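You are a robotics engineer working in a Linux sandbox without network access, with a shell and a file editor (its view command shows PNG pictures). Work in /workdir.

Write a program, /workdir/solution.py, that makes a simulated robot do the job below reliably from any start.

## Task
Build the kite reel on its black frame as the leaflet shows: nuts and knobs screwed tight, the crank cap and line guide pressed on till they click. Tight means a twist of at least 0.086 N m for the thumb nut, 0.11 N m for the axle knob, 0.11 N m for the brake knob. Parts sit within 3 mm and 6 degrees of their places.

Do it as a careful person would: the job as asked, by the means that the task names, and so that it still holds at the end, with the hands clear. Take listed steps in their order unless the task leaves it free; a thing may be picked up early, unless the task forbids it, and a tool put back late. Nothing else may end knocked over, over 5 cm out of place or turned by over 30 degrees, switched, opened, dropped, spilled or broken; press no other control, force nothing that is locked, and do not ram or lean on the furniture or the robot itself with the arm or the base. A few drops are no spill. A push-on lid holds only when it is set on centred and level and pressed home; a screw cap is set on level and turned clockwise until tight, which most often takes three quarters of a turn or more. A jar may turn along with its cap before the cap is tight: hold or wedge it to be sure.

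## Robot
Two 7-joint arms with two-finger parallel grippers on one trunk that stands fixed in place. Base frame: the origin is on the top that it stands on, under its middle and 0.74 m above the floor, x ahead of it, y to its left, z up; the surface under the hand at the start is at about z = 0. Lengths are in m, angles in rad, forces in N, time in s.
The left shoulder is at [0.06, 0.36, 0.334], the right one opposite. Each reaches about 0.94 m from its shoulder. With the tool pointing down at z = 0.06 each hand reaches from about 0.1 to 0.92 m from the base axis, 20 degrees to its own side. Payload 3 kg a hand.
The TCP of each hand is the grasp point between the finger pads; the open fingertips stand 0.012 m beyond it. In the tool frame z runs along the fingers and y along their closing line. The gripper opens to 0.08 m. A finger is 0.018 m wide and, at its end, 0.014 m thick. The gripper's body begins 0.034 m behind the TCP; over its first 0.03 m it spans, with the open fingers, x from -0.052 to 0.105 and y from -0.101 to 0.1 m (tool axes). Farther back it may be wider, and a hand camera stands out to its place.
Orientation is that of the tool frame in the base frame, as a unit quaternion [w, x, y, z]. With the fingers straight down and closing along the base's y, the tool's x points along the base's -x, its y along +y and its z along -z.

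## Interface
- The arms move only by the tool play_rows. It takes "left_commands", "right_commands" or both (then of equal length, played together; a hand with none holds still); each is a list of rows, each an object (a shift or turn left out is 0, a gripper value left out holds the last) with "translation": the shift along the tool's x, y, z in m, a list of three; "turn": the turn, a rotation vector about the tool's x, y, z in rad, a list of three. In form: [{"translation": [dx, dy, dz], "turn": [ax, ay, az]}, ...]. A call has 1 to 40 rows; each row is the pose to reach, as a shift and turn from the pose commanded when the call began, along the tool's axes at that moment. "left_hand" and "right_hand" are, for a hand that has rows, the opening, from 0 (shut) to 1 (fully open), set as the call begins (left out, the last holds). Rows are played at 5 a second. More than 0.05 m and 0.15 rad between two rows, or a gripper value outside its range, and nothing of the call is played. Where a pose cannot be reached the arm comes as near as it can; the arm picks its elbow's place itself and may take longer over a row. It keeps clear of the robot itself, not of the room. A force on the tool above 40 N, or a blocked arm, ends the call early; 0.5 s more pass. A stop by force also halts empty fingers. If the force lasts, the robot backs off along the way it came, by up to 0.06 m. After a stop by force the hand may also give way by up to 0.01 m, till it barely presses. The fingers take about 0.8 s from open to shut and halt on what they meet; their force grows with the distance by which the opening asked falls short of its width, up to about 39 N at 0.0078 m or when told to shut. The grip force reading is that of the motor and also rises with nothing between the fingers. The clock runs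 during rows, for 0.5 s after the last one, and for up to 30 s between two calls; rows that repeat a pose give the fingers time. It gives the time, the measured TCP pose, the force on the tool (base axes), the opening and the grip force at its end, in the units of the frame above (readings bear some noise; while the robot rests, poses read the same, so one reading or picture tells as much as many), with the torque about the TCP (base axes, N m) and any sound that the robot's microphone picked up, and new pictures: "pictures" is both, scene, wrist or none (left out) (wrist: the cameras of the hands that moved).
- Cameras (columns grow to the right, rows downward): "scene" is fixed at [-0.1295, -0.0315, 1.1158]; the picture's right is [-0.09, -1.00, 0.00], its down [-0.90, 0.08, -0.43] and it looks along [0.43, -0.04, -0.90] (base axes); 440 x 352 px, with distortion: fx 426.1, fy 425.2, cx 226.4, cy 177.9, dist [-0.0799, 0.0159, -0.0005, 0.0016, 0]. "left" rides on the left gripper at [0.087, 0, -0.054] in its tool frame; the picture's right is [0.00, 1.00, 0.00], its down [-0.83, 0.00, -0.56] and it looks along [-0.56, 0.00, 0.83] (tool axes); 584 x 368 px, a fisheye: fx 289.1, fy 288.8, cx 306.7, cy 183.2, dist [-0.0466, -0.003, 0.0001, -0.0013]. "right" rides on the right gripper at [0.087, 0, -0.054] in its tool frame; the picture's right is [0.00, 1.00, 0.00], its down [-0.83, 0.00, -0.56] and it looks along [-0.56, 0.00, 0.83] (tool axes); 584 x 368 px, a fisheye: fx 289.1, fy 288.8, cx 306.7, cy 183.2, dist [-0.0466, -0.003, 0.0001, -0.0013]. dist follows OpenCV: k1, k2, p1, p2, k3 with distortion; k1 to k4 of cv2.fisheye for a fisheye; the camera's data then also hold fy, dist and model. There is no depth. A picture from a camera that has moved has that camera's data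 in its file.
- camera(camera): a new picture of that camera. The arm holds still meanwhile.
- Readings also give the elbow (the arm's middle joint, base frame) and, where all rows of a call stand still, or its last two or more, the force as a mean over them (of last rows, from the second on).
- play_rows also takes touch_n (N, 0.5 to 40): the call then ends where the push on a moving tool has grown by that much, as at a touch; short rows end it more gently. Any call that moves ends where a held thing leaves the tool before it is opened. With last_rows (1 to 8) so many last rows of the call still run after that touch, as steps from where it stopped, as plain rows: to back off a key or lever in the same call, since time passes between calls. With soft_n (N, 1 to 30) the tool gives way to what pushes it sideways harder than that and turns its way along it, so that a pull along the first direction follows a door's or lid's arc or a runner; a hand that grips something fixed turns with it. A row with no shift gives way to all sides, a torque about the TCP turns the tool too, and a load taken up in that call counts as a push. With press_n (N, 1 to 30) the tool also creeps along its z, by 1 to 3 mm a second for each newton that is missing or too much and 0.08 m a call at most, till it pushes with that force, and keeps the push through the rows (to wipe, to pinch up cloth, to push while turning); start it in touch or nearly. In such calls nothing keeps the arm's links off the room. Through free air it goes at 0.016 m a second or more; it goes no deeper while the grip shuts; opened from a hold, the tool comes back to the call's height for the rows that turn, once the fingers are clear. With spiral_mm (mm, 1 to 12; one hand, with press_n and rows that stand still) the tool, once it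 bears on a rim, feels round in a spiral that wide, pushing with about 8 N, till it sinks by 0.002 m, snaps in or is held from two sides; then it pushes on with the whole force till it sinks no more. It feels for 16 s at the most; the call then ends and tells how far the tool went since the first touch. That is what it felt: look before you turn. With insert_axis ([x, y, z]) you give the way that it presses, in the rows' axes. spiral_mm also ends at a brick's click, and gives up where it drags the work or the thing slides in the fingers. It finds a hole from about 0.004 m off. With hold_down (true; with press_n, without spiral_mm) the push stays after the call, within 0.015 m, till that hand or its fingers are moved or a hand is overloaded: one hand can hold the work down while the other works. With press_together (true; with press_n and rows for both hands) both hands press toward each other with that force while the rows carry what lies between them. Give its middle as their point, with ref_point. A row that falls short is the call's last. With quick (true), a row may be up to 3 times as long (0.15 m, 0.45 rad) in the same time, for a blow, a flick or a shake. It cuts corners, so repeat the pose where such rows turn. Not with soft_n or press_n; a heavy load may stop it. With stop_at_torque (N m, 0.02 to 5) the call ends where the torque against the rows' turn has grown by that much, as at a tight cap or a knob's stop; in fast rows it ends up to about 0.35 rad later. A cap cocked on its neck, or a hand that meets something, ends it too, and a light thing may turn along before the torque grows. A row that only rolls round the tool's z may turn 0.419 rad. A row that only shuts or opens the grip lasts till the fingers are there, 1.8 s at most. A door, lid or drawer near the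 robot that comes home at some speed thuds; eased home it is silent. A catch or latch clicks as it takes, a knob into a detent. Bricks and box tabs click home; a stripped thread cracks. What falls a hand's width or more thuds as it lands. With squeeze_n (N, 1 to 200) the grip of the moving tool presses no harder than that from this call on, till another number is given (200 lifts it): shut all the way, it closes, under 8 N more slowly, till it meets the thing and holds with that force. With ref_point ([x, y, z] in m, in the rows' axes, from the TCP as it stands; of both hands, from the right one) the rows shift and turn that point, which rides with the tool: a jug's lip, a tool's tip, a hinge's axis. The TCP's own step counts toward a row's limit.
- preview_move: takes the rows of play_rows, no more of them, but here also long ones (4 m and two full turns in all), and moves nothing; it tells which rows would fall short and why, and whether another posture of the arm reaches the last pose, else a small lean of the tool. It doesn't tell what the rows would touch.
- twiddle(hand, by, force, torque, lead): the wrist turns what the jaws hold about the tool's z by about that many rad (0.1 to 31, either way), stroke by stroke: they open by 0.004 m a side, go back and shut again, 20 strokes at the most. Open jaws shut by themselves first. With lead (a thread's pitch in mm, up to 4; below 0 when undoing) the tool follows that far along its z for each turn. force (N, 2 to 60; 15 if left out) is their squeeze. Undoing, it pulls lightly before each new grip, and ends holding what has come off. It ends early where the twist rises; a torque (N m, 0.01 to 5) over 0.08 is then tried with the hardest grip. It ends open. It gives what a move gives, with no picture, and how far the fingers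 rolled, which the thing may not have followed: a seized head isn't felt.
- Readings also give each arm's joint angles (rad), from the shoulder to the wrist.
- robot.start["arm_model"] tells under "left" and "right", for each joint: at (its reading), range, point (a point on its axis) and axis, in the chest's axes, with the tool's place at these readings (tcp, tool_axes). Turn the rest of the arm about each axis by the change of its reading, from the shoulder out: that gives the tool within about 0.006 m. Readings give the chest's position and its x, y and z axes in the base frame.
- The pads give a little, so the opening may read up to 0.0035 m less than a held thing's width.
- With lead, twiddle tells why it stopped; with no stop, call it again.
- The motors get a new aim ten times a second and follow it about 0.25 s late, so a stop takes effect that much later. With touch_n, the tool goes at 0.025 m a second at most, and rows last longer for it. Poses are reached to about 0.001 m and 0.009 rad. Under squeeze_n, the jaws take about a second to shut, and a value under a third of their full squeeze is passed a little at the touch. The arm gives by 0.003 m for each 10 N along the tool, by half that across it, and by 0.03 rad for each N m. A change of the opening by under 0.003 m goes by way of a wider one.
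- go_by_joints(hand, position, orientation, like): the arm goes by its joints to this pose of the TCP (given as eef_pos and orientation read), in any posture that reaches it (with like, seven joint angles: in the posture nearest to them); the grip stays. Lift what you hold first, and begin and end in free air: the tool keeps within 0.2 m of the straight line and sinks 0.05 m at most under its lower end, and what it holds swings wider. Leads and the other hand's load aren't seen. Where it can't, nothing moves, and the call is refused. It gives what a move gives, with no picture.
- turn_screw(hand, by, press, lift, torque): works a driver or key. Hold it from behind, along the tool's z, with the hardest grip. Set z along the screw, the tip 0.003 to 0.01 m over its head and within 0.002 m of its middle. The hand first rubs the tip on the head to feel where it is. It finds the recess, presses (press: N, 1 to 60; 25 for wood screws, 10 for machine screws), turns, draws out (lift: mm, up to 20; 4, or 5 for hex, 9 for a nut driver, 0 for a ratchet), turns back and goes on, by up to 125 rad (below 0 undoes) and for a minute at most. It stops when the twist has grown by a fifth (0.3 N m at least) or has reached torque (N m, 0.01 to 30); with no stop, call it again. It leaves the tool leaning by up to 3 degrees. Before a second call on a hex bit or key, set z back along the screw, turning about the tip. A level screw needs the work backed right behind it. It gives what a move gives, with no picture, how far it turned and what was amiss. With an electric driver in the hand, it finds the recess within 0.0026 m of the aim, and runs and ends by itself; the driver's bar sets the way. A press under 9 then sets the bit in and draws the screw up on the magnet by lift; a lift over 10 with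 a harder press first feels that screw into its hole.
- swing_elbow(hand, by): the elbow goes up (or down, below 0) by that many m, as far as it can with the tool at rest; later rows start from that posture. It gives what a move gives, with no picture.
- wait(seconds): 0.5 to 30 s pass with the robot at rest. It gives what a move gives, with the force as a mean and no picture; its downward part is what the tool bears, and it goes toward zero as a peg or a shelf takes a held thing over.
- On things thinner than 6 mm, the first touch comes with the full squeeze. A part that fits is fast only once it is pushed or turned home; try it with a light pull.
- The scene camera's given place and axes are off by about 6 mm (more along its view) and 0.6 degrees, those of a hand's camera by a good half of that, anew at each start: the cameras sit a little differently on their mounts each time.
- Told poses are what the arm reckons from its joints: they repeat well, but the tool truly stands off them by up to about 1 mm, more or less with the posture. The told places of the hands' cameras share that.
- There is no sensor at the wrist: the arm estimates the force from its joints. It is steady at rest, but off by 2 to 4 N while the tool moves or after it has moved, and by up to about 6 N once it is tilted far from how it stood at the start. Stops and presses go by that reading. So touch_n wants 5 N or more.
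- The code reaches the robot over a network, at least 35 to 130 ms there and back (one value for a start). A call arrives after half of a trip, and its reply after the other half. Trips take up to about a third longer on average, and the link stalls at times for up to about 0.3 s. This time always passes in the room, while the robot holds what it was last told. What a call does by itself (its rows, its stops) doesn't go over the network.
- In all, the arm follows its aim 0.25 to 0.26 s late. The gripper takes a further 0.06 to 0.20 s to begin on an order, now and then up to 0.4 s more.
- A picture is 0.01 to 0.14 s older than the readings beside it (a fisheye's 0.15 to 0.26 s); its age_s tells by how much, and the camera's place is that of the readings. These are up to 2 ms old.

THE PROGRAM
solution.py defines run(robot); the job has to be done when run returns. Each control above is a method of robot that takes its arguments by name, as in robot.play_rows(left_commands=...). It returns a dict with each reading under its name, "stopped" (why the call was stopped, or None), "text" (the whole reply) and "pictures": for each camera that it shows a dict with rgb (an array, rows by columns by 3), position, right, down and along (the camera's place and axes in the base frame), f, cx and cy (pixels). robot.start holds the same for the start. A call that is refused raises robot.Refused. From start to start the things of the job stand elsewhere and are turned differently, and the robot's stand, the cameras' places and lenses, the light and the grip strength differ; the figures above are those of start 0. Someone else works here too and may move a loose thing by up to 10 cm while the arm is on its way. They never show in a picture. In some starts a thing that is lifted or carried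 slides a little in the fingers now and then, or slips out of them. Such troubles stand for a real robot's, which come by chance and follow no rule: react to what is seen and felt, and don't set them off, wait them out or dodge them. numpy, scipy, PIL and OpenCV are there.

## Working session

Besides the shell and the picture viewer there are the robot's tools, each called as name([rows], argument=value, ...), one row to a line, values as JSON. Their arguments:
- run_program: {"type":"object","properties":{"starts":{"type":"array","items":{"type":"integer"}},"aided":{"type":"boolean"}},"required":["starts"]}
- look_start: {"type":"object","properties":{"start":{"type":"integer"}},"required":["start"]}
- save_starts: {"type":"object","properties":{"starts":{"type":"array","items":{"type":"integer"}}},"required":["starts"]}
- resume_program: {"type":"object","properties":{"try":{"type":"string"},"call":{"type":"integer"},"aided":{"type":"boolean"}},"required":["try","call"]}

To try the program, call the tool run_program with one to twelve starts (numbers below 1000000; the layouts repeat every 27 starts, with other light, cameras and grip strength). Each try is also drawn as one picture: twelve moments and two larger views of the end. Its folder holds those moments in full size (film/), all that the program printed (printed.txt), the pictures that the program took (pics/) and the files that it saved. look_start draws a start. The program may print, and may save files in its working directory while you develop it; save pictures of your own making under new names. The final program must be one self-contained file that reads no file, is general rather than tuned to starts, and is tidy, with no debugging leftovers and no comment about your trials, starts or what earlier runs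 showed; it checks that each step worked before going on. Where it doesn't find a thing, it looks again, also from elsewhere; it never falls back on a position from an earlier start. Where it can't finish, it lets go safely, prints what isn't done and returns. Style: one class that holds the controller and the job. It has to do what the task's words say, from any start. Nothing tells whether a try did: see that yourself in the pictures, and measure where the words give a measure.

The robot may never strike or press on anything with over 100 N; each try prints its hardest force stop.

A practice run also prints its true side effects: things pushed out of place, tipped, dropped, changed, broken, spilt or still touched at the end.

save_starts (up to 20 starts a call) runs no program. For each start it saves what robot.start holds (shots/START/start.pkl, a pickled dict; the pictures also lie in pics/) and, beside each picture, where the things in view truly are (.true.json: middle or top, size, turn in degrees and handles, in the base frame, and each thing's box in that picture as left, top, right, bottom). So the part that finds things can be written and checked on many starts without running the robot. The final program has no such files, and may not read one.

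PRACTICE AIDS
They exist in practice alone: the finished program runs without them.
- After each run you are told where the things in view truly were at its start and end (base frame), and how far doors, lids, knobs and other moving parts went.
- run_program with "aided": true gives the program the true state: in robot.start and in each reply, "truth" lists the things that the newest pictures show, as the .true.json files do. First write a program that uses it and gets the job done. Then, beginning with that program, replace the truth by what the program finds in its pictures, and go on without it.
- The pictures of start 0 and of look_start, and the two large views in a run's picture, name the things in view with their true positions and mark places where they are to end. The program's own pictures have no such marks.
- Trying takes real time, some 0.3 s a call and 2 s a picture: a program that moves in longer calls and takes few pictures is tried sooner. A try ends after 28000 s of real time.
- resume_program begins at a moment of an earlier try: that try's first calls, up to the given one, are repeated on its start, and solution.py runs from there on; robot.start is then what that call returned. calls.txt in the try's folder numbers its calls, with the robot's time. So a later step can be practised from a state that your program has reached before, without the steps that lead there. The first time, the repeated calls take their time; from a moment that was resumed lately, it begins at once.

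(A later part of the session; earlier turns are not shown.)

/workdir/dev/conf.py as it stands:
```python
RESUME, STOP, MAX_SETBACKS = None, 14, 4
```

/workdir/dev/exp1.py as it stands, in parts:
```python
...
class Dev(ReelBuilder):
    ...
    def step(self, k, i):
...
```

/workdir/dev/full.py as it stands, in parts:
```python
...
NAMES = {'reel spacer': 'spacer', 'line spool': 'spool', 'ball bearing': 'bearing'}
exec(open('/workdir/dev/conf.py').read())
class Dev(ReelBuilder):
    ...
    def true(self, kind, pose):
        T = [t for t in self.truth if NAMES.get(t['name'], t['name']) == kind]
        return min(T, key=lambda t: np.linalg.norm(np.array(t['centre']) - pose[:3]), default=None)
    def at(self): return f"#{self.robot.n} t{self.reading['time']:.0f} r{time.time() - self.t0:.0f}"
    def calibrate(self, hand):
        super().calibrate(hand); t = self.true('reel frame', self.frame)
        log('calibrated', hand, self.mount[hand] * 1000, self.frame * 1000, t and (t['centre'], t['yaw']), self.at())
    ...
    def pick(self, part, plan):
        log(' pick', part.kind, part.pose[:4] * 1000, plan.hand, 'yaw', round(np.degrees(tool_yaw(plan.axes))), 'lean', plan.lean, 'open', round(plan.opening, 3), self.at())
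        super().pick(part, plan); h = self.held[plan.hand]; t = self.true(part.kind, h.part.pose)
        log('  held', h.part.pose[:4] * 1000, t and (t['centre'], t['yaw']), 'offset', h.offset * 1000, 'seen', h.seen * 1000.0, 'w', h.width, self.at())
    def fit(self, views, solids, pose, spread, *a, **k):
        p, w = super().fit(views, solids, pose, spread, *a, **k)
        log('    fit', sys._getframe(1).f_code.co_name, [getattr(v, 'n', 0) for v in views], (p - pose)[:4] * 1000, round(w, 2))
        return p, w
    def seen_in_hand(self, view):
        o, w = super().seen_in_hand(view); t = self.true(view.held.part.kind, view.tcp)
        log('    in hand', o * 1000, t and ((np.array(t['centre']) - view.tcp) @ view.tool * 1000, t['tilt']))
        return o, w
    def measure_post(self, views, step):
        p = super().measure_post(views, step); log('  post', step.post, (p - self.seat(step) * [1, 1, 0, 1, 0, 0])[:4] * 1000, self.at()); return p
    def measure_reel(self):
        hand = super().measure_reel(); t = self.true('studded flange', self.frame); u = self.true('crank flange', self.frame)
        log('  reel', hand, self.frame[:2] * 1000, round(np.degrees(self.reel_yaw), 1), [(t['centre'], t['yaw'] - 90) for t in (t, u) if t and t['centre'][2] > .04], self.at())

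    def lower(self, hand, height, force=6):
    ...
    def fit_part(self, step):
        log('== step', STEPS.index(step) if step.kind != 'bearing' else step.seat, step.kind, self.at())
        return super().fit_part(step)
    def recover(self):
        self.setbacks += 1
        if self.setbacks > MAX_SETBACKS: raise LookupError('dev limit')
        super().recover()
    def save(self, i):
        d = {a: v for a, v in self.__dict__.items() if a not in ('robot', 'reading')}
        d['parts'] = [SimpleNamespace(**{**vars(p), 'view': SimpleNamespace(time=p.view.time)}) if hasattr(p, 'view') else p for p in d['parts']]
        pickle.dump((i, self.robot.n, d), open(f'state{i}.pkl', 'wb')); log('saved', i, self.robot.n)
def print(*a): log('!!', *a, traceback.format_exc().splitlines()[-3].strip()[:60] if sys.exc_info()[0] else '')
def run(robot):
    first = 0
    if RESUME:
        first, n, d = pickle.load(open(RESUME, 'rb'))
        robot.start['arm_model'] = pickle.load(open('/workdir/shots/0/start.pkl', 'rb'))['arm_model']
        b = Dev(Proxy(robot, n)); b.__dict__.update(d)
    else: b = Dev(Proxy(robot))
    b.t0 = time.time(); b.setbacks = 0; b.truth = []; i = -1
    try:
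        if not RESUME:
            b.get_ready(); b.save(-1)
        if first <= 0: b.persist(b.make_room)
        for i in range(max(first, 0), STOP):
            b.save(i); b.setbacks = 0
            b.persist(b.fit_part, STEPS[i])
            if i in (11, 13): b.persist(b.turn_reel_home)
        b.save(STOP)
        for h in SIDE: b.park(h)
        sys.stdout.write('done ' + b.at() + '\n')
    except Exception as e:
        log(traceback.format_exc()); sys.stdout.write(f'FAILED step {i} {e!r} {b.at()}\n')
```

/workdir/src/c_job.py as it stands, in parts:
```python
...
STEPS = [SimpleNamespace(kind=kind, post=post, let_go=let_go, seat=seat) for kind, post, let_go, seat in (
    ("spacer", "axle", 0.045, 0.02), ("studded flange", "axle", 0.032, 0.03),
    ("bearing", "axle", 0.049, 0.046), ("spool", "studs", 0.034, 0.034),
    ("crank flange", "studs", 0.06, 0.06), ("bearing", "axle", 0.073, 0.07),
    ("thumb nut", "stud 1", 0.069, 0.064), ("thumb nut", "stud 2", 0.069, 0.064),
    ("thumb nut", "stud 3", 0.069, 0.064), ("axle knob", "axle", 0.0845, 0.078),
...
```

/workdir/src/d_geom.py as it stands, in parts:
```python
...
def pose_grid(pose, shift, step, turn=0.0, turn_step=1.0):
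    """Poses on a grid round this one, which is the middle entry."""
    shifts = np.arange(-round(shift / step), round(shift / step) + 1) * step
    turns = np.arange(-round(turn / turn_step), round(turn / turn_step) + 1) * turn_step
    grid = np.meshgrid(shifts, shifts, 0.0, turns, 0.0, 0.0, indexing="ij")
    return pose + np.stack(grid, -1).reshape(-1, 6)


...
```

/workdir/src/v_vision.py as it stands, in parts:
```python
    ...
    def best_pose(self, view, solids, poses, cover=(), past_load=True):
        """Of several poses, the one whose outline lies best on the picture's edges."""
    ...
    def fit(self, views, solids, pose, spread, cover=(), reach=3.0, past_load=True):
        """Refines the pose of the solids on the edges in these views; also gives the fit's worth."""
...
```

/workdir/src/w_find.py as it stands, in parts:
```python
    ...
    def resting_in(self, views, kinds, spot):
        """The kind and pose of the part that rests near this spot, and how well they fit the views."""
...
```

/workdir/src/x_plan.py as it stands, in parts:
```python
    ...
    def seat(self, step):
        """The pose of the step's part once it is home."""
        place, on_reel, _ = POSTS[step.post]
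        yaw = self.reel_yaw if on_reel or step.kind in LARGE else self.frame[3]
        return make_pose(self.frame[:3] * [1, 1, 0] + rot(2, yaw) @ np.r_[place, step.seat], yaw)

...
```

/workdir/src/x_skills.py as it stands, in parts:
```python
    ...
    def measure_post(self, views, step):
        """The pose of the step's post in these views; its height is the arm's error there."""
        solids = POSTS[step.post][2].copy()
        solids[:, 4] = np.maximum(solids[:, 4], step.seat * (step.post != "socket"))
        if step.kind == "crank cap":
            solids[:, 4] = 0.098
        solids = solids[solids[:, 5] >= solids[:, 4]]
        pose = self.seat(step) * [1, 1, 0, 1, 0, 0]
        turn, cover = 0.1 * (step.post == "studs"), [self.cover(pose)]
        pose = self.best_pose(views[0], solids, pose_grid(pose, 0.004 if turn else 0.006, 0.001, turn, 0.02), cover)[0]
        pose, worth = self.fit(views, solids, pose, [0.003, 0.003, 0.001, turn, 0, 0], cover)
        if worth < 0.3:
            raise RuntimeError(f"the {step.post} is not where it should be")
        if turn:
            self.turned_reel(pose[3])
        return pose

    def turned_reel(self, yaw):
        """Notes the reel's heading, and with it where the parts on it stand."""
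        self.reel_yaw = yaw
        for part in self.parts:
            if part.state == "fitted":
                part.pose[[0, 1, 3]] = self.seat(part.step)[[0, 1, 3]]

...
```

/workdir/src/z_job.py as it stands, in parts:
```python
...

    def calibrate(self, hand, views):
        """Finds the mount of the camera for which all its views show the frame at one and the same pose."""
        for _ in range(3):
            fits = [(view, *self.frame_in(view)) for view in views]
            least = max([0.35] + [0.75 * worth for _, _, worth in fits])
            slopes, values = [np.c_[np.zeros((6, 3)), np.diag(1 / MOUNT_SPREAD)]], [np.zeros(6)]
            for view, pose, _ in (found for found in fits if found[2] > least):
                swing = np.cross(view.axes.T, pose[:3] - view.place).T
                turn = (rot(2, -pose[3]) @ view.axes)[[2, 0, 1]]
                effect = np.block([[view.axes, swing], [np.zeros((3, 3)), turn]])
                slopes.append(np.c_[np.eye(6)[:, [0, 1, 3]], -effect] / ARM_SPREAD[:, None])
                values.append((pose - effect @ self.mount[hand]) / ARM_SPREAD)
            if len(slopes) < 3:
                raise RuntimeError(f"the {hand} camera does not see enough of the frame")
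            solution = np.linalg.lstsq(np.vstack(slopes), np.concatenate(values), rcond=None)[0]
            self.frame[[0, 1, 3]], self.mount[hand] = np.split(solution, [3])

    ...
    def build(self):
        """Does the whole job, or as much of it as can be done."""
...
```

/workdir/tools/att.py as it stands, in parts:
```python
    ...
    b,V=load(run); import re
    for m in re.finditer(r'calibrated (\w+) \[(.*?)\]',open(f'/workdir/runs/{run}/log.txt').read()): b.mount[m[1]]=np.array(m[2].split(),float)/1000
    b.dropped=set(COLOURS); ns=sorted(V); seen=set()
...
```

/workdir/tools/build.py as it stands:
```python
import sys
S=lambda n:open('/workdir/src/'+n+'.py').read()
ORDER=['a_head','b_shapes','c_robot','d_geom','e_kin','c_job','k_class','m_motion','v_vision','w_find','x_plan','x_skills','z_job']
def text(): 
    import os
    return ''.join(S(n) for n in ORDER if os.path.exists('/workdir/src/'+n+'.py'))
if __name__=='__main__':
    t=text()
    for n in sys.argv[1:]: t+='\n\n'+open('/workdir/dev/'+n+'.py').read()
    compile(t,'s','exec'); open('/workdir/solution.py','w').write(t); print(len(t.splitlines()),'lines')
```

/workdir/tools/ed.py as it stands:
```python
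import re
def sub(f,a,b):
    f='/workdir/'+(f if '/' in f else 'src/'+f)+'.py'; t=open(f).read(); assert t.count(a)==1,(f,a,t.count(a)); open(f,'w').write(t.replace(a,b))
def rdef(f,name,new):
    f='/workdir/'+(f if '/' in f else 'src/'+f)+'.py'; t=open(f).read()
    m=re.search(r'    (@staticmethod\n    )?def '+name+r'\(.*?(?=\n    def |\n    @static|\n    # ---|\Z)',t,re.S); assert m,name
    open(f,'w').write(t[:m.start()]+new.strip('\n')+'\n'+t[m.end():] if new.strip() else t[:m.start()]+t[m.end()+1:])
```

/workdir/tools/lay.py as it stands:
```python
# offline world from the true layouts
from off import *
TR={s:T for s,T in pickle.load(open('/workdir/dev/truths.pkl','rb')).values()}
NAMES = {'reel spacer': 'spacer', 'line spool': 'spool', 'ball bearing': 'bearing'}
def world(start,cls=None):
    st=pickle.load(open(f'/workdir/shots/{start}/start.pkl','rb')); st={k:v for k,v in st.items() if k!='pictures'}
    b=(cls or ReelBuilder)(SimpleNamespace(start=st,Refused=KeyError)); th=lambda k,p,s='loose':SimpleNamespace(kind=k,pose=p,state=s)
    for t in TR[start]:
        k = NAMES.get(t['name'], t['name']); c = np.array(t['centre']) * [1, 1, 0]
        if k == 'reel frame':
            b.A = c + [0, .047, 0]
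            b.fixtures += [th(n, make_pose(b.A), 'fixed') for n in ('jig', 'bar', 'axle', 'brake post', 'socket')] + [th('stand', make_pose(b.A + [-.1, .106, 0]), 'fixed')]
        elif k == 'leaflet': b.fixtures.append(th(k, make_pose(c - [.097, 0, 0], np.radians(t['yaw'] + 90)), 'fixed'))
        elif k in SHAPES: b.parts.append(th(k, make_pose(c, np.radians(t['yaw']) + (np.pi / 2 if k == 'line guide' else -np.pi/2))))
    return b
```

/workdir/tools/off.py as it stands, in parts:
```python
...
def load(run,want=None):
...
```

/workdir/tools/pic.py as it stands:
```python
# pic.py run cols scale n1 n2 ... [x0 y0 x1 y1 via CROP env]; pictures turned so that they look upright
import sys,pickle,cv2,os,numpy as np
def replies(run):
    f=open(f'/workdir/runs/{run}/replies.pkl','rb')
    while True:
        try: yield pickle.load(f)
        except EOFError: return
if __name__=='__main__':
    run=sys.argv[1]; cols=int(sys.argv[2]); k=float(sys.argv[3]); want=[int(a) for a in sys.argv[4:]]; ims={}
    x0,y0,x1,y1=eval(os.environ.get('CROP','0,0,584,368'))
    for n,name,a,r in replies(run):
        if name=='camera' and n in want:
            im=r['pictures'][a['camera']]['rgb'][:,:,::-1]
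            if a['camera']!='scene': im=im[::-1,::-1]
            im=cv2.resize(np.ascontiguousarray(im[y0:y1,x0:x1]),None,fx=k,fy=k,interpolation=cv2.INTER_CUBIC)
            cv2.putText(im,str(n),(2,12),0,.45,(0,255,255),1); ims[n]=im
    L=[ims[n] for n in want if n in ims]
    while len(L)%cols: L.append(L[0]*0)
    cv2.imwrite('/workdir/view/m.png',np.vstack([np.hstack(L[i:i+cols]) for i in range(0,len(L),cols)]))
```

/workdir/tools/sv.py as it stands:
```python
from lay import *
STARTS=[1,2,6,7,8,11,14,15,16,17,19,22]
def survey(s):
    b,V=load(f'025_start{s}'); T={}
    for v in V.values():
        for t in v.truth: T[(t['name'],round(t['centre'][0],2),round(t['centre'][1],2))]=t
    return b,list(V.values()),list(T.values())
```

```bash
cd /workdir/runs; grep -n -A14 "fit measure_post .1422" 028_start11/log.txt | cut -c1-230; grep -h "  post " 028*/log.txt | awk '{print}' | cut -c1-60 | sort | uniq | awk '{printf "%s | ", $0}' | sed 's/#[0-9]* t[0-9]* r[0-9]*//g; s/  */ /g' | cut -c1-2600; cd ../tools; python3 pic.py 028_start11 2 1.3 1422 1426
```

```text
309:    fit measure_post [1422, 1426] [ 0.18 -0.3   0.53  0.  ] 0.44
310-  post axle [-5.82  5.7   0.53  0.  ] #1426 t2090 r2168
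311- pick axle knob [ 300.   -380.      0.   -263.86] left yaw 0 lean 0.0 open 0.044 #1426 t2090 r2168
312-!! Trying again: the axle knob is no longer where it was. File "solution.py", line 1150, in pick
313-== step 9 axle knob #1442 t2111 r2188
314-    fit measure_post [1450, 1454] [-0.16 -0.13 -0.71  0.  ] 0.63
315-  post axle [-0.16 -1.13 -0.71  0.  ] #1454 t2124 r2207
316- pick axle knob [ 254.15 -304.16   -0.      0.  ] left yaw -30 lean 0.0 open 0.044 #1454 t2124 r2207
317-   REFUSED go_by_joints it found no way there; nothing moved
318-    fit pick [1464, 1468] [ 0.13 -0.37  0.32  0.  ] 0.7
319-   #1477 play_rows {'touch_n': 10} [ 253.8 -306.1   19.8] F [1.8, 0.3, 1.5] T [-0.34, 0.25, 0.13] w 0.0443 
320-    fit seen_in_hand [1480] [-0.25  0.15  0.    0.  ] 0.81
321-    in hand [-0.51 -0.36 19.38] (array([ 0.72, -0.45,  9.7 ]), 0)
322-  held [ 253.53 -305.49    0.      0.  ] ([0.253, -0.306, 0.01], -48.0) offset [ 0.56  0.   19.37] seen [-0.51 -0.36 19.38] w 0.0286 #1482 t2155 r2237
323-    fit seen_in_hand [1486] [ 0.04 -0.15  0.    0.  ] 0.47
 post axle [ 0.01 -0.1 0.61 0. ] | post axle [ 0.04 -0.76 0.65 0. ] | post axle [ 0.25 -0.01 -0.11 0. ] | post axle [ 0.34 -0.01 0.83 0. ] | post axle [ 0.41 -0.06 0.81 0. ] | post axle [ 0.71 -0.41 0.93 0. ] | post axle [ 0.89 -0.66 0.03 0. ] | post axle [ 1.27 -0.33 0.55 0. ] | post axle [ 1.35 -1.78 0.01 0. ] | post axle [-0.16 -1.13 -0.71 0. ] | post axle [-0.25 0.69 -0.21 0. ] | post axle [-0.39 -0.15 0.45 0. ] | post axle [-0.53 0.17 1.3 0. ] | post axle [-0.86 -0.07 -0.28 0. ] | post axle [-0.88 0.25 0.26 0. ] | post axle [-0.98 -0.06 -0.2 0. ] | post axle [-1.07 0.46 0.39 0. ] | post axle [-1.26 0.57 -0.03 0. ] | post axle [-1.27 0.52 -0.03 0. ] | post axle [-1.57 1.11 0.75 0. ] | post axle [-1.78 -0.08 0.47 0. ] |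 post axle [-5.82 5.7 0.53 0. ] | post axle [0.19 0.12 0.81 0. ] | post axle [0.3 0.12 0.07 0. ] | post brake post [-0.04 -0.02 0.48 0. ] | post brake post [-0.88 -0.04 -0.13 0. ] | post brake post [-1.05 0.22 0.86 0. ] | post brake post [-1.28 0.21 0.77 0. ] | post brake post [0.09 0.23 0.81 0. ] | post brake post [0.56 0.33 0.55 0. ] | post brake post [0.56 0.38 0.61 0. ] | post pin [ 0.16 1.35 -0.67 0. ] | post pin [ 0.24 0.63 -0.62 0. ] | post pin [ 0.36 0. -0.88 0. ] | post pin [ 1.13 -0.86 -0.17 0. ] | post pin [ 2.91 2.96 -0.36 0. ] | post pin [-0.71 0.12 0.34 0. ] | post pin [-0.77 0.66 0.05 0. ] | post pin [-0.82 -0.57 1.04 0. ] | post pin [-0.94 -0.56 0.14 0. ] | post pin [-1.06 -0.14 -0.66 0. ] | post pin [-1.25 1.01 0.01 0. ] | post pin [-1.89 1.49 0.25 0. ] | post pin [0.43 0.88 0.2 0. ] | post socket [ 0.08 -0.24 0.47 0. ] | post socket [ 1.47 0.2 -0.42 0. ] | post socket [-0.13 -0.43 -0.61 0. ] | post socket [-1.17 -0.08 0.54 0. ] | post stud 1 [ 0.07 0.35 -0.43 0. ] | post stud 1 [0.18 0.49 0.65 0. ] | post stud 1 [0.65 0.43 0.08 0. ] | post stud 1 [0.65 0.67 0.24 0. ] | post stud 2 [-0.52 0.17 -0.79 0. ] | post stud 2 [-0.7 -0.22 0.3 0. ] | post stud 2 [-0.98 0.27 -0.43 0. ] | post stud 2 [0.13 0.46 0.52 0. ] | post stud 3 [ 0.8 -0.76 0.61 0. ] | post stud 3 [-0.07 0.38 0.28 0. ] | post stud 3 [-0.77 1.65 0.14 0. ] | post stud 3 [0.64 0.35 0.02 0. ] | post stud 3 [1. 0.14 0.06 0. ] | post studs [ 0.31 0.28 -0.14 0. ] | post studs [ 0.45 -0.75 -1.57 0. ] | post studs [ 0.5 -0.42 -0.3 0. ] | post studs [ 0.74 -0.19 0.03 0. ] | post studs [-0.04 0.37 0.13 0. ] | post studs [-0.16 0.33 -0.21 0. ] | post studs [-0.6 0.07 -1.02 0. ] | post studs [-0.91 -0.08 -0.77 0. ] | 
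```

View /workdir/view/m.png

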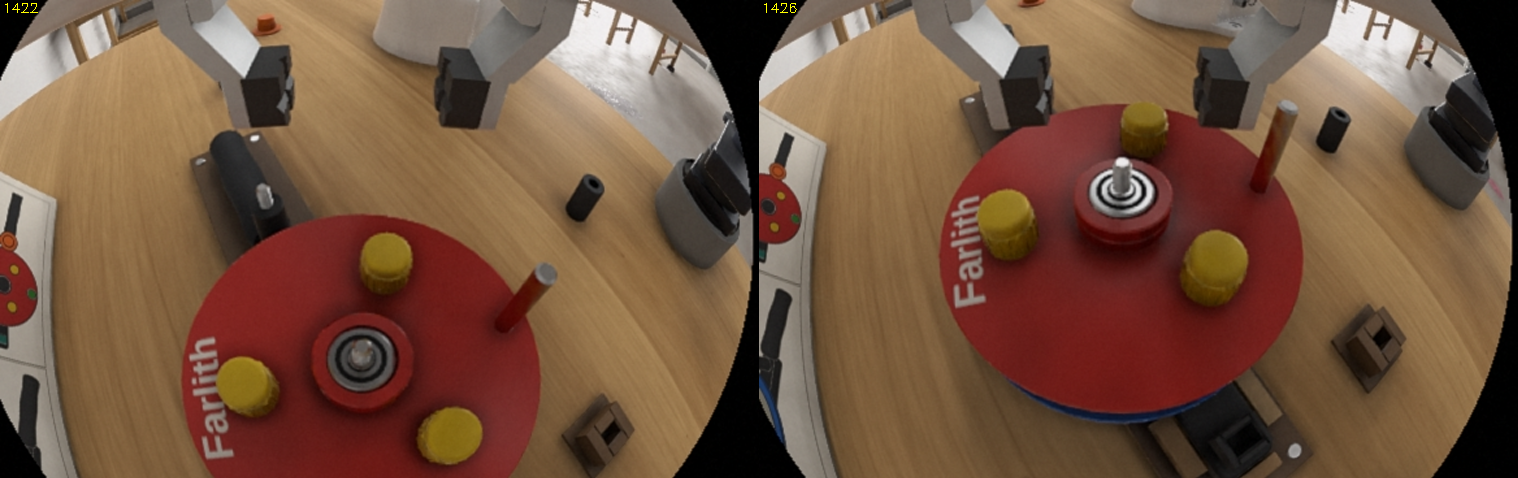

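```bash
cd /workdir/tools; cat > _a.py <<'E'
from ed import *
sub('x_skills','''        pose = self.best_pose(views[0], solids, pose_grid(pose, 0.004 if turn else 0.006, 0.001, turn, 0.02), cover)[0]
        pose, worth = self.fit(views, solids, pose, [0.003, 0.003, 0.001, turn, 0, 0], cover)
''','''        poses = pose_grid(pose, 0.004 if turn else 0.006, 0.001, turn, 0.02)
        pose = self.best_pose(views[0], np.vstack([solids, *cover]), poses)[0]
        starts = [pose] + [self.best_pose(view, solids, pose_grid(pose, 0.002, 0.0005), cover)[0] for view in views]
        pose, worth = max((self.fit(views, solids, start, [0.003, 0.003, 0.001, turn, 0, 0], cover)
                           for start in starts), key=lambda found: found[1])
''')
E
python3 _a.py; cat > posttest.py <<'E'
from off import *
import re,os
for run in sys.argv[1:]:
    log=open(f'/workdir/runs/{run}/log.txt').read(); b,V=load(run); out=[]
    for m in re.finditer(r'calibrated (\w+) \[(.*?)\]',log): b.mount[m[1]]=np.array(m[2].split(),float)/1000
    for i,sec in enumerate(re.split(r'saved \d+ \d+\n',log)[1:15]):
        for m in re.finditer(r'fit measure_post \[(\d+), (\d+)\].* (\S+)\n  post .*?\[(.*?)\]',sec):
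            d=pickle.load(open(f'/workdir/runs/{run}/state{i}.pkl','rb'))[2]; b.parts=d['parts']; b.frame=d['frame']; b.reel_yaw=d['reel_yaw']
            r=re.findall(r'  reel \w+ \[(.*?)\] (\S+)',sec[:m.start()])
            if r: b.frame[:2]=np.array(r[-1][0].split(),float)/1000; b.turned_reel(np.radians(float(r[-1][1])))
            s=b.seat(STEPS[i])*[1,1,0,1,0,0]; W=[]; f=b.fit
            b.fit=lambda *a:(W.append(f(*a)),W[-1])[1]
            p=b.measure_post([V[int(m[1])],V[int(m[2])]],STEPS[i]); del b.fit
            out.append(f'{i}:{((p-s)[:3]*1000-np.array(m[4].split(),float)[:3]).round(1)} {m[3]}>{[round(w,2) for _,w in W]}')
    print(run,' | '.join(out).replace('  ',' '))
E
OMP_NUM_THREADS=1 python3 posttest.py 028_start11 028_start15 028_start24
```

```text
028_start11 0:[-0. 0. -0.] 0.72>[0.73, 0.74, 0.72] | 1:[ 1.2 -0.1 0.6] 0.6>[0.59, 0.73, 0.6] | 2:[-0. -0. 0.] 0.73>[0.71, 0.74, 0.73] | 2:[ 0. 0. -0.] 0.84>[0.81, 0.84, 0.84] | 3:[ 0. -0. 0.] 0.69>[0.7, 0.69, 0.69] | 4:[ 0. -0. 0.] 0.69>[0.69, 0.68, 0.69] | 5:[ 0. -0. -0.] 0.76>[0.65, 0.76, 0.77] | 6:[-0.1 -0. -0. ] 0.89>[0.89, 0.89, 0.89] | 7:[ 0. -0. -0.] 0.8>[0.8, 0.8, 0.84] | 8:[ 0. -0. -0.] 0.82>[0.84, 0.84, 0.84] | 9:[ 5.7 -6.9 0.5] 0.44>[0.63, 0.74, 0.75] | 9:[0.1 0.1 2. ] 0.63>[0.65, 0.62, 0.72] | 10:[0. 0. 0.] 0.63>[0.63, 0.64, 0.65] | 11:[-0. -0.  0.1] 0.66>[0.45, 0.63, 0.67] | 12:[-0. -0. -0.] 0.92>[0.92, 0.92, 0.92] | 12:[ 0. 0. -0.] 0.94>[0.97, 0.95, 0.95] | 13:[-0. 0. 0.] 0.65>[0.65, 0.64, 0.64] | 13:[-0. -0. -0.] 0.58>[0.59, 0.58, 0.59]
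028_start15 0:[-0. -0. 0.] 0.67>[0.66, 0.66, 0.65] | 1:[ 0. -0. -0.] 0.62>[0.59, 0.59, 0.62] | 2:[ 0. 0. -0.] 0.79>[0.79, 0.78, 0.78] | 3:[ 0. -0. -0.] 0.71>[0.7, 0.71, 0.71] | 4:[ 0. 0. -0.] 0.68>[0.69, 0.69, 0.69] | 5:[ 0. -0. 0.] 0.79>[0.81, 0.8, 0.8] | 6:[-0. -0.1 -0. ] 0.92>[0.92, 0.9, 0.92] | 7:[-0.  0.  0.1] 0.88>[0.86, 0.88, 0.85] | 8:[-0.1 0.5 0.3] 0.91>[0.91, 0.94, 0.94] | 9:[ 0.4 -1.  0.6] 0.64>[0.72, 0.72, 0.72] | 10:[-0. 0. 0.] 0.65>[0.65, 0.64, 0.65] | 11:[-0.  0.  0.1] 0.51>[0.5, 0.44, 0.5] | 11:[-0.5 -0.4 -0.1] 0.43>[0.5, 0.41, 0.41] | 12:[-0. -0.1 -0.1] 0.97>[0.97, 0.97, 0.98] | 12:[0. 0. 0.] 0.93>[0.93, 0.93, 0.93] | 12:[-0. 0. 0.] 0.97>[0.97, 0.97, 0.97] | 13:[0. 0. 0.] 0.6>[0.6, 0.6, 0.6]
028_start24 0:[ 0. -0. -0.] 0.8>[0.8, 0.8, 0.8] | 1:[ 0. -0. -0.] 0.63>[0.62, 0.62, 0.64] | 2:[-0. 0. 0.] 0.79>[0.79, 0.79, 0.8] | 3:[-0. 0. -0.] 0.79>[0.79, 0.79, 0.79] | 4:[ 0. -0. -0.] 0.67>[0.67, 0.67, 0.67] | 5:[-0. -0. -0.] 0.82>[0.82, 0.82, 0.82] | 6:[-0. -0. -0.] 0.84>[0.84, 0.84, 0.84] | 7:[ 0. -0. -0.] 0.95>[0.95, 0.95, 0.93] | 8:[-0. 0. 0.] 0.93>[0.93, 0.92, 0.92] | 9:[0. 0. 0.] 0.76>[0.74, 0.75, 0.75] | 10:[-0.3 -0.2 0.2] 0.6>[0.49, 0.48, 0.54] | 11:[ 0.1 -0.2 -0. ] 0.42>[0.51, 0.47, 0.47] | 11:[ 0. 0. -0.] 0.59>[0.59, 0.62, 0.58] | 12:[ 0. 0. -0.] 0.99>[0.99, 0.99, 0.99] | 12:[ 0. 0. -0.] 0.94>[0.94, 0.94, 0.94] | 13:[ 0. -0. -0.] 0.71>[0.71, 0.71, 0.71]
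```

```bash
cd /workdir/tools; cat > _a.py <<'E'
from ed import *
sub('dev/full','''    def calibrate(self, hand):
        super().calibrate(hand);''','''    def calibrate(self, hand, views):
        super().calibrate(hand, views);''')
sub('dev/full',"'seen', h.seen * 1000.0,","'seen', getattr(h, 'seen', 0) * 1000.0,")
sub('dev/full',"        log('    fit', sys._getframe(1).f_code.co_name, [getattr","        who = sys._getframe(1).f_code.co_name\n        if who == '<genexpr>': who = sys._getframe(2).f_code.co_name\n        if who not in ('frame_in', 'resting_in', '<listcomp>'): log('    fit', who, [getattr")
sub('dev/full',"o, w = super().seen_in_hand(view)","o = super().seen_in_hand(view)")
sub('dev/full',"        return o, w\n","        return o\n")
sub('dev/full',"hand = super().measure_reel(); t","view = super().measure_reel(); hand = view.hand; t")
sub('dev/full',"if t and t['centre'][2] > .04], self.at())\n","if t and t['centre'][2] > .04], self.at()); return view\n    def resting_in(self, views, kinds, spot):\n        k, p, w = super().resting_in(views, kinds, spot); t = self.true(k, p)\n        log('  RESTS', [v.n for v in views], k, p[:3] * 1000, np.degrees(p[3:]).round(), round(w, 2), t and (t['centre'], t['yaw'], t['tilt']), self.at()); return k, p, w\n")
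sub('dev/full',"""        log('== step', STEPS.index(step) if step.kind != 'bearing' else step.seat, step.kind, self.at())
""","""        i = next(k for k, s in enumerate(STEPS) if s is step)
        if i != self.step_no: self.step_no = i; self.setbacks = 0; self.save(i)
        log('== step', i, step.kind, self.at())
""")
t=open('/workdir/dev/full.py').read()
t=t[:t.index('    b.t0 = time.time()')]+'''    b.t0 = time.time(); b.setbacks = 0; b.truth = []; b.step_no = -1
    try:
        if RESUME:
            b.get_ready = lambda: None
            if first > 0: b.make_room = lambda: None
            fit = b.fit_part; b.fit_part = lambda step: None if any(step is s for s in STEPS[:first]) else fit(step)
        b.build()
        sys.stdout.write(f'ended at step {b.step_no} {b.at()} {NOTES[-3:]}\\n')
    except Exception as e:
        log(traceback.format_exc()); sys.stdout.write(f'FAILED step {b.step_no} {e!r} {b.at()}\\n')
'''
t=t.replace("if a not in ('robot', 'reading')}","if a not in ('robot', 'reading', 'get_ready', 'make_room', 'fit_part')}")
t=t.replace("def print(*a): log(","NOTES = []\ndef print(*a): NOTES.append(a[0][:70]); log(")
t=t.replace("        if self.setbacks > MAX_SETBACKS: raise LookupError('dev limit')\n","        if self.setbacks > MAX_SETBACKS: self.setbacks = -9; raise LookupError('dev limit')\n")
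t=t.replace("pickle.dump((i, self.robot.n, d)","d['parts'] = [SimpleNamespace(**{**vars(p), 'step': next(k for k, s in enumerate(STEPS) if s is p.step)}) if hasattr(p, 'step') else p for p in d['parts']]\n        pickle.dump((i, self.robot.n, d)")
t=t.replace("b.__dict__.update(d)\n","b.__dict__.update(d)\n        for p in b.parts:\n            if hasattr(p, 'step'): p.step = STEPS[p.step]\n")
open('/workdir/dev/full.py','w').write(t)
open('/workdir/dev/conf.py','w').write('RESUME, MAX_SETBACKS = None, 7\n')
E
python3 _a.py; cat plantest.py; python3 -m pyflakes --version 2>&1 | head -1
```

```text
from lay import *
import time
from sv import survey, STARTS
def full_truth():
    D={}
    for s,T in TR.items():
        for t in T: D.setdefault(s%27,{}).setdefault((t['name'],round(t['centre'][0],2),round(t['centre'][1],2)),t)
    for s in STARTS:
        for t in survey(s)[2]: D[s].setdefault((t['name'],round(t['centre'][0],2),round(t['centre'][1],2)),t)
    return {s:list(d.values()) for s,d in D.items()}
import os
if not os.path.exists('/workdir/dev/layouts.pkl'): pickle.dump(full_truth(),open('/workdir/dev/layouts.pkl','wb'))
TR.update(pickle.load(open('/workdir/dev/layouts.pkl','rb')))
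def prep(s):
    b=world(s); b.fixtures.pop(0); b.frame=make_pose(b.A); b.reel_yaw=np.pi
    b.fixtures.sort(key=lambda f:(FRAME_KINDS+('stand','leaflet')).index(f.kind))
    y=TABLE_GRID[...,1]-b.A[1]; x=TABLE_GRID[...,0]
    b.edge_distance=np.maximum(0,np.min([y+.65,.65-y,x+.08,b.A[0]+.42-x],0))
    for h in SIDE: b.reading=dict(b.reading,**{h+'_joint angles':PARKED.tolist()})
    return b
def desc(p,pl): return f'{p.kind}({p.pose[0]:.2f},{p.pose[1]:.2f})'+(f'{pl.hand[0]}{pl.lean:+.2f} c{pl.cost:.1f}' if pl else ' NONE')
if __name__=='__main__':
  for s in map(int,sys.argv[1:]):
    b=prep(s); t0=time.time(); out=[]; n=len(b.parts)
    pts=b.obstacles(b.fixtures+b.whole_reel())
    for p in b.loose():
        if p.kind not in LARGE+('spacer',) and distance(p.pose,b.frame)<.2 and not b.plan_grip(p,points=pts):
            pl=b.plan_grip(p,leans=LEANS); out.append('PRE '+desc(p,pl))
            if pl: b.forget(p)
    for st in STEPS:
        P=b.loose(st.kind); f=thing(st.kind,b.seat(st),'fitted',step=st)
        if P:
            o=[(pl,p) for p in P if (pl:=b.plan_grip(p,st))]
            if o:
                pl,p=min(o,key=lambda e:e[0].cost)
                if pl.cost>3: out.append('ok '+desc(p,pl))
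            else:
                p=P[0]; out.append(desc(p,b.plan_grip(p,leans=LEANS)))
            b.forget(p)
        b.parts.append(f)
    print(s,n,'; '.join(out),f'[{time.time()-t0:.0f}s]',flush=True)
python3.13: No module named pyflakes
```

```bash
cd /workdir/tools; export OMP_NUM_THREADS=1; sed -i 's/b.reel_yaw=np.pi$/b.reel_yaw=BUILDING_YAW/; s/        P=b.loose(st.kind);/        if st.kind=="brake knob": b.turned_reel(np.pi)\n        P=b.loose(st.kind);/' plantest.py; (python3 plantest.py $(seq 0 13) > /tmp/p1.txt 2>&1 &  python3 plantest.py $(seq 14 26) > /tmp/p2.txt 2>&1; wait); cat /tmp/p1.txt /tmp/p2.txt | cut -c1-330
```

```text
0 14 PRE bearing(0.50,-0.06)r+0.00 c0.0; PRE crank grip(0.24,-0.06)l+0.00 c0.3; PRE line guide(0.23,-0.11)l+0.00 c0.1 [17s]
1 14 PRE line guide(0.44,-0.06)r+0.00 c0.1; thumb nut(0.08,-0.23)l+0.35 c1.5; axle knob(0.19,-0.41)l+0.42 c2.8; ok crank cap(0.20,0.30)r+0.00 c3.2 [31s]
2 15 PRE bearing(0.27,-0.19)l+0.00 c0.0; PRE crank cap(0.26,-0.12)l+0.00 c1.2; PRE crank cap(0.26,-0.13)l+0.00 c0.1; ok spacer(0.07,0.15)r+0.00 c3.3; crank flange(0.34,-0.45)l+0.42 c1.8; ok brake knob(0.31,-0.61)r+0.00 c4.3; line guide(0.08,-0.06)l-0.80 c4.2 [25s]
3 14 PRE line guide(0.24,-0.13)l+0.20 c1.1; ok spacer(0.25,0.33)r+0.00 c3.2; brake knob(0.29,-0.49)r-0.35 c2.0 [21s]
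4 14 PRE crank grip(0.24,-0.06)l+0.00 c0.1; crank flange(0.32,-0.40)l+0.20 c0.9; ok line guide(0.22,0.31)r+0.00 c6.0 [18s]
5 14 PRE crank grip(0.41,0.21)r+0.00 c0.1; PRE thumb nut(0.46,0.25)r+0.00 c0.1; PRE crank cap(0.41,0.27)r+0.00 c0.1; spacer(0.23,0.52)l-0.50 c2.5; ok studded flange(0.36,0.45)l+0.00 c6.9; line guide(0.39,0.60)l+0.00 c0.1 [22s]
6 14 PRE thumb nut(0.25,-0.09)l+0.00 c0.1; PRE brake knob(0.39,-0.09)l+0.00 c0.2; bearing(0.13,0.24)r+0.20 c1.5; bearing(0.03,-0.25)l+0.35 c2.6; line guide(0.18,-0.12)l-0.20 c1.3 [30s]
7 14 PRE bearing(0.26,-0.15)l+0.00 c0.0; PRE thumb nut(0.40,-0.17)l+0.00 c0.1; PRE line guide(0.46,-0.05)l+0.00 c0.0; thumb nut(0.17,-0.28)l+0.20 c1.8 [25s]
8 15 PRE thumb nut(0.29,0.12)r+0.00 c1.3; studded flange(0.34,0.40)r+0.20 c2.4; thumb nut(0.12,-0.24)l+0.20 c1.5; ok crank cap(0.46,0.44)l+0.00 c3.0 [26s]
9 14 PRE line guide(0.41,0.11)r+0.00 c1.5; studded flange(0.19,0.53)l-0.50 c5.6; crank cap(0.24,0.39)r-0.50 c2.5 [28s]
Traceback (most recent call last):
  File "/workdir/tools/plantest.py", line 24, in <module>
    b=prep(s); t0=time.time(); out=[]; n=len(b.parts)
  File "/workdir/tools/plantest.py", line 15, in prep
    b=world(s); b.fixtures.pop(0); b.frame=make_pose(b.A); b.reel_yaw=BUILDING_YAW
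                                                     ^^^
AttributeError: 'ReelBuilder' object has no attribute 'A'
14 14 PRE bearing(0.21,0.11)r+0.00 c1.2; PRE crank grip(0.20,0.15)r+0.00 c0.0; PRE crank cap(0.36,0.29)r+0.00 c0.4; studded flange(0.21,0.49)l-0.50 c6.0; crank flange(0.14,-0.21)l+0.00 c0.7; ok thumb nut(0.10,0.08)r+0.00 c3.1; axle knob(0.30,-0.20)l+0.00 c0.1 [17s]
15 14 PRE line guide(0.41,-0.03)l+0.00 c0.3; ok crank grip(0.36,0.44)l+0.00 c3.3 [20s]
16 14 PRE bearing(0.19,0.03)r+0.00 c0.2; spacer(0.18,0.50)l-0.90 c4.2; ok crank grip(0.43,0.57)l+0.00 c3.3; ok line guide(0.07,0.20)r+0.00 c3.1 [22s]
17 14 PRE bearing(0.42,-0.04)l+0.00 c0.1; PRE bearing(0.41,0.00)r+0.00 c0.0; PRE line guide(0.45,-0.08)l+0.00 c0.1; PRE crank cap(0.24,0.07)r+0.00 c0.2; spool(0.23,0.46)l-0.70 c3.0; ok axle knob(0.21,-0.35)l+0.00 c4.2; ok brake knob(0.34,-0.46)r+0.00 c3.6 [29s]
18 13 PRE bearing(0.13,-0.07)l+0.00 c0.6; PRE bearing(0.17,-0.09)l+0.00 c1.0; PRE crank grip(0.18,-0.01)l+0.00 c0.4; PRE crank cap(0.14,0.03)r+0.00 c0.9; spacer(0.07,0.24)r+0.35 c2.9; spool(0.22,0.43)r-0.50 c2.7; ok thumb nut(0.07,-0.09)l+0.00 c3.2; thumb nut(0.05,-0.24)l+0.35 c2.0; line guide(0.03,0.15)r-0.35 c3.1 [52s]
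19 14 PRE bearing(0.43,0.07)r+0.00 c0.0; PRE thumb nut(0.27,-0.03)l+0.00 c0.2; PRE thumb nut(0.43,-0.11)l+0.00 c1.0; thumb nut(0.19,-0.52)r-0.60 c2.8; crank cap(0.10,0.03)r+0.42 c3.3 [47s]
20 13 PRE bearing(0.42,-0.22)l+0.00 c0.0; PRE axle knob(0.27,-0.17)l+0.00 c0.2; bearing(0.10,0.02)r+0.42 c3.1; crank cap(0.16,0.26)r+0.20 c1.9; ok brake knob(0.46,-0.66)r+0.00 c3.7; line guide(0.11,0.21)r+0.00 c1.0 [39s]
21 14 PRE crank grip(0.25,0.04)r+0.00 c0.1; PRE axle knob(0.28,-0.04)r+0.00 c1.2; bearing(0.19,-0.32)l+0.20 c1.7; brake knob(0.30,-0.46)l+0.35 c1.5 [23s]
22 14 PRE bearing(0.45,0.15)r+0.00 c0.1; ok studded flange(0.38,0.38)l+0.00 c4.2; bearing(0.06,0.51)l-0.90 c3.6; ok crank cap(0.52,0.56)l+0.00 c3.0 [19s]
23 14 ok spacer(0.33,0.48)l+0.00 c4.1; crank grip(0.23,0.48)l-0.60 c2.8; crank cap(0.23,0.42)l-0.70 c3.1; line guide(0.27,-0.03)r+0.00 c0.3 [29s]
24 14 PRE thumb nut(0.43,-0.15)l+0.00 c0.1; ok bearing(0.27,-0.58)r+0.00 c3.4 [16s]
25 14 PRE thumb nut(0.40,-0.16)l+0.00 c0.7; PRE axle knob(0.41,-0.11)l+0.00 c0.1; PRE line guide(0.46,0.01)l+0.00 c0.1; spool(0.23,0.44)r-0.60 c3.1; bearing(0.34,-0.40)l+0.20 c0.9; thumb nut(0.25,-0.43)l+0.20 c1.5; thumb nut(0.18,-0.54)r-0.60 c2.8 [33s]
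26 14 PRE bearing(0.27,0.40)r-0.35 c2.7; PRE crank grip(0.40,0.22)r+0.00 c0.1; PRE thumb nut(0.41,0.17)r+0.00 c0.3; ok studded flange(0.41,0.48)l+0.00 c4.7; bearing(0.20,0.48)l-0.70 c3.1; ok axle knob(0.32,-0.26)l+0.00 c3.6; crank cap(0.11,0.67)l-0.20 c1.6 [32s]
```

```bash
cd /workdir/tools; export OMP_NUM_THREADS=1; python3 plantest.py 11 12 13 | cut -c1-330; cd ..; python3 tools/build.py proxy full
```

```text
11 14 PRE line guide(0.41,-0.03)l+0.00 c0.4; ok bearing(0.09,0.08)r+0.00 c3.3; bearing(0.20,-0.44)l-0.50 c3.2; thumb nut(0.06,-0.24)l+0.20 c1.7; axle knob(0.28,-0.43)l+0.20 c1.1; crank cap(0.07,0.21)r+0.20 c2.4; brake knob(0.22,-0.50)r-0.60 c2.8 [40s]
12 15 PRE thumb nut(0.28,0.00)l+0.00 c0.3; PRE thumb nut(0.28,-0.05)l+0.00 c1.1; PRE brake knob(0.41,0.03)l+0.00 c0.1; PRE crank cap(0.23,0.05)r+0.00 c0.4; PRE line guide(0.24,0.00)l+0.00 c0.1; ok spacer(0.22,0.31)r+0.00 c3.2; spool(0.22,0.52)l-0.50 c2.5 [27s]
13 14 PRE line guide(0.44,-0.09)l-0.35 c2.0; brake knob(0.12,-0.46)r-1.00 c4.0 [29s]
1942 lines
```

run_program(starts=[108,118,126,128], aided=true)

```text
start 108: the program ran to its end; ended at 2289 s after 1638 calls; force stops 0; side effects: none; picture: runs/031_start108/film.png
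truly, at the start (base frame, m): reel spacer middle [0.451, -0.102, 0.005], turned -179.0 degrees; studded flange middle [0.429, 0.158, 0.022], turned -86.0 degrees; line spool middle [0.254, 0.297, 0.013], turned -49.0 degrees; crank flange middle [0.42, -0.374, 0.023], turned 40.0 degrees; ball bearing middle [0.445, 0.366, 0.004], turned -153.0 degrees; ball bearing middle [0.497, -0.064, 0.004], turned 21.0 degrees; crank grip middle [0.244, -0.064, 0.017], turned -37.0 degrees; thumb nut middle [0.25, -0.182, 0.009], turned 112.0 degrees; thumb nut middle [0.408, -0.221, 0.009], turned -7.0 degrees; thumb nut middle [0.409, -0.514, 0.009], turned -22.0 degrees; axle knob middle [0.527, -0.573, 0.01], turned -166.0 degrees; brake knob middle [0.332, -0.597, 0.011], turned -93.0 degrees; line guide middle [0.228, -0.108, 0.02], turned 159.0 degrees; leaflet middle [0.646, -0.096, 0.133], turned -90.0 degrees; reel frame middle [0.335, -0.107, 0.048], turned -90.0 degrees
truly, at the end (base frame, m): studded flange middle [0.336, -0.061, 0.052], turned 32.0 degrees; line spool middle [0.336, -0.061, 0.047], turned 71.0 degrees; crank flange middle [0.336, -0.061, 0.083], turned -89.0 degrees; crank grip middle [0.278, -0.063, 0.081], turned 176.0 degrees; thumb nut middle [0.317, -0.097, 0.072], turned 129.0 degrees; thumb nut middle [0.376, -0.06, 0.072], turned -15.0 degrees; thumb nut middle [0.314, -0.027, 0.072], turned 80.0 degrees; axle knob middle [0.335, -0.061, 0.088], turned -91.0 degrees; brake knob middle [0.335, -0.147, 0.077], turned -17.0 degrees; crank cap middle [0.278, -0.063, 0.105], turned 153.0 degrees; line guide middle [0.335, 0.031, 0.04], turned 90.0 degrees
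ended at step 13 #1638 t2289 r2835 ['The reel is built.']

start 118: the program ran to its end; ended at 4570 s after 2754 calls; force stops 1, the hardest at 42 N; side effects: none; picture: runs/031_start118/film.png
truly, at the start (base frame, m): reel spacer middle [0.237, 0.104, 0.005], turned -56.0 degrees; studded flange middle [0.362, 0.205, 0.022], turned 171.0 degrees; line spool middle [0.353, 0.411, 0.013], turned -91.0 degrees; crank flange middle [0.318, -0.43, 0.023], turned -120.0 degrees; ball bearing middle [0.308, 0.054, 0.004], turned 51.0 degrees; ball bearing middle [0.166, -0.555, 0.004], turned -177.0 degrees; crank grip middle [0.091, 0.145, 0.017], turned -163.0 degrees; thumb nut middle [0.097, -0.047, 0.009], turned -109.0 degrees; thumb nut middle [0.377, -0.096, 0.009], turned 135.0 degrees; thumb nut middle [0.537, -0.531, 0.009], turned -80.0 degrees; axle knob middle [0.184, -0.302, 0.01], turned -109.0 degrees; brake knob middle [0.442, -0.673, 0.011], turned 71.0 degrees; crank cap middle [0.185, 0.11, 0.006], turned -105.0 degrees; line guide middle [0.386, -0.157, 0.02], turned 179.0 degrees; leaflet middle [0.58, -0.113, 0.133], turned -85.0 degrees; reel frame middle [0.285, -0.157, 0.048], turned -90.0 degrees
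truly, at the end (base frame, m): studded flange middle [0.286, -0.111, 0.052], turned -89.0 degrees; crank flange middle [0.286, -0.111, 0.083], turned -90.0 degrees; crank grip middle [0.228, -0.112, 0.081], turned 164.0 degrees; thumb nut middle [0.265, -0.077, 0.072], turned 19.0 degrees; thumb nut middle [0.266, -0.146, 0.072], turned 158.0 degrees; thumb nut middle [0.325, -0.11, 0.072], turned 72.0 degrees; axle knob middle [0.285, -0.111, 0.088], turned -168.0 degrees; brake knob middle [0.401, -0.379, 0.011], turned 15.0 degrees; line guide middle [0.386, -0.157, 0.02], turned 179.0 degrees; small hub middle [0.21, 0.81, 0.02], turned -80.0 degrees
ended at step 12 #2742 t4570 r5235 ['Trying again: the brake knob stays out of reach.', 'Trying again: the brake knob stays out of reach.', 'Giving up: dev limit. Not done: brake knob, line guide.']

start 126: the program ran to its end; ended at 390 s after 221 calls; force stops 4, the hardest at 40 N; side effects: none; picture: runs/031_start126/film.png
truly, at the start (base frame, m): reel spacer middle [0.065, 0.241, 0.005], turned -22.0 degrees; studded flange middle [0.277, 0.241, 0.022], turned -95.0 degrees; line spool middle [0.221, 0.429, 0.013], turned 46.0 degrees; crank flange middle [0.26, -0.32, 0.023], turned -120.0 degrees; ball bearing middle [0.13, -0.068, 0.004], turned 62.0 degrees; ball bearing middle [0.174, -0.088, 0.004], turned 98.0 degrees; crank grip middle [0.176, -0.015, 0.017], turned 126.0 degrees; thumb nut middle [0.442, -0.282, 0.009], turned -95.0 degrees; thumb nut middle [0.071, -0.093, 0.009], turned -163.0 degrees; thumb nut middle [0.052, -0.244, 0.009], turned -18.0 degrees; axle knob middle [0.126, -0.479, 0.01], turned -90.0 degrees; brake knob middle [0.336, -0.147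, 0.011], turned 38.0 degrees; crank cap middle [0.141, 0.032, 0.006], turned -57.0 degrees; line guide middle [0.032, 0.154, 0.02], turned -5.0 degrees; leaflet middle [0.511, -0.006, 0.133], turned -92.0 degrees
truly, at the end (base frame, m): reel spacer middle [0.065, 0.241, 0.005], turned -22.0 degrees; studded flange middle [0.277, 0.241, 0.022], turned -95.0 degrees; line spool middle [0.221, 0.429, 0.013], turned 46.0 degrees; crank flange middle [0.26, -0.32, 0.023], turned -120.0 degrees; ball bearing middle [0.13, -0.068, 0.004], turned 62.0 degrees; ball bearing middle [0.34, 0.12, 0.004], turned -134.0 degrees; crank grip middle [0.102, -0.002, 0.009], turned 76.0 degrees; thumb nut middle [0.442, -0.282, 0.009], turned -95.0 degrees; thumb nut middle [0.071, -0.093, 0.009], turned -163.0 degrees; thumb nut middle [0.052, -0.244, 0.009], turned -18.0 degrees; axle knob middle [0.126, -0.479, 0.01], turned -90.0 degrees; brake knob middle [0.336, -0.147, 0.011], turned 38.0 degrees; crank cap middle [0.181, 0.161, 0.006], turned -58.0 degrees; line guide middle [0.032, 0.154, 0.02], turned -5.0 degrees; small hub middle [0.16, 0.91, 0.02], turned -80.0 degrees
ended at step -1 #221 t390 r440 ['Trying again: no camera gets near the axle knob.', 'Trying again: no camera gets near the axle knob.', 'Giving up: dev limit. Not done: spacer, studded flange, bearing, spool']

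start 128: the program ran to its end; ended at 1239 s after 832 calls; force stops 0; side effects: none; picture: runs/031_start128/film.png
truly, at the start (base frame, m): reel spacer middle [0.195, -0.208, 0.005], turned 100.0 degrees; studded flange middle [0.354, 0.088, 0.022], turned -73.0 degrees; line spool middle [0.411, 0.32, 0.013], turned 177.0 degrees; crank flange middle [0.456, -0.472, 0.023], turned 91.0 degrees; ball bearing middle [0.097, 0.018, 0.004], turned -51.0 degrees; ball bearing middle [0.42, -0.216, 0.004], turned -84.0 degrees; crank grip middle [0.416, -0.047, 0.017], turned 23.0 degrees; thumb nut middle [0.071, -0.128, 0.009], turned -152.0 degrees; thumb nut middle [0.128, -0.485, 0.009], turned 134.0 degrees; thumb nut middle [0.249, -0.298, 0.009], turned 28.0 degrees; axle knob middle [0.269, -0.167, 0.01], turned 14.0 degrees; brake knob middle [0.462, -0.659, 0.011], turned -31.0 degrees; crank cap middle [0.156, 0.262, 0.006], turned -24.0 degrees; line guide middle [0.107, 0.215, 0.02], turned 18.0 degrees; leaflet middle [0.609, -0.106, 0.133], turned -87.0 degrees; reel frame middle [0.335, -0.207, 0.048], turned -90.0 degrees
truly, at the end (base frame, m): studded flange middle [0.335, -0.16, 0.052], turned -49.0 degrees; crank flange middle [0.335, -0.161, 0.083], turned -169.0 degrees; ball bearing middle [0.113, 0.025, 0.004], turned -44.0 degrees; crank grip middle [0.416, -0.047, 0.017], turned 23.0 degrees; thumb nut middle [0.071, -0.128, 0.009], turned -152.0 degrees; thumb nut middle [0.128, -0.485, 0.009], turned 134.0 degrees; thumb nut middle [0.249, -0.298, 0.009], turned 28.0 degrees; axle knob middle [0.201, -0.14, 0.01], turned 15.0 degrees; brake knob middle [0.462, -0.659, 0.011], turned -31.0 degrees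; crank cap middle [0.156, 0.262, 0.006], turned -24.0 degrees; line guide middle [0.107, 0.215, 0.02], turned 18.0 degrees; small hub middle [0.26, 0.76, 0.02], turned -80.0 degrees; large petal middle [0.249, 0.934, 0.029], turned -90.0 degrees; large petal middle [0.334, 0.934, 0.029], turned -90.0 degrees; large petal middle [0.419, 0.934, 0.029], turned -90.0 degrees
ended at step 5 #830 t1239 r1153 ['Trying again: the bearing slipped out of the fingers.', 'Trying again: the bearing slipped out of the fingers.', 'Giving up: a bearing is nowhere to be found. Not done: bearing, thumb ']
```

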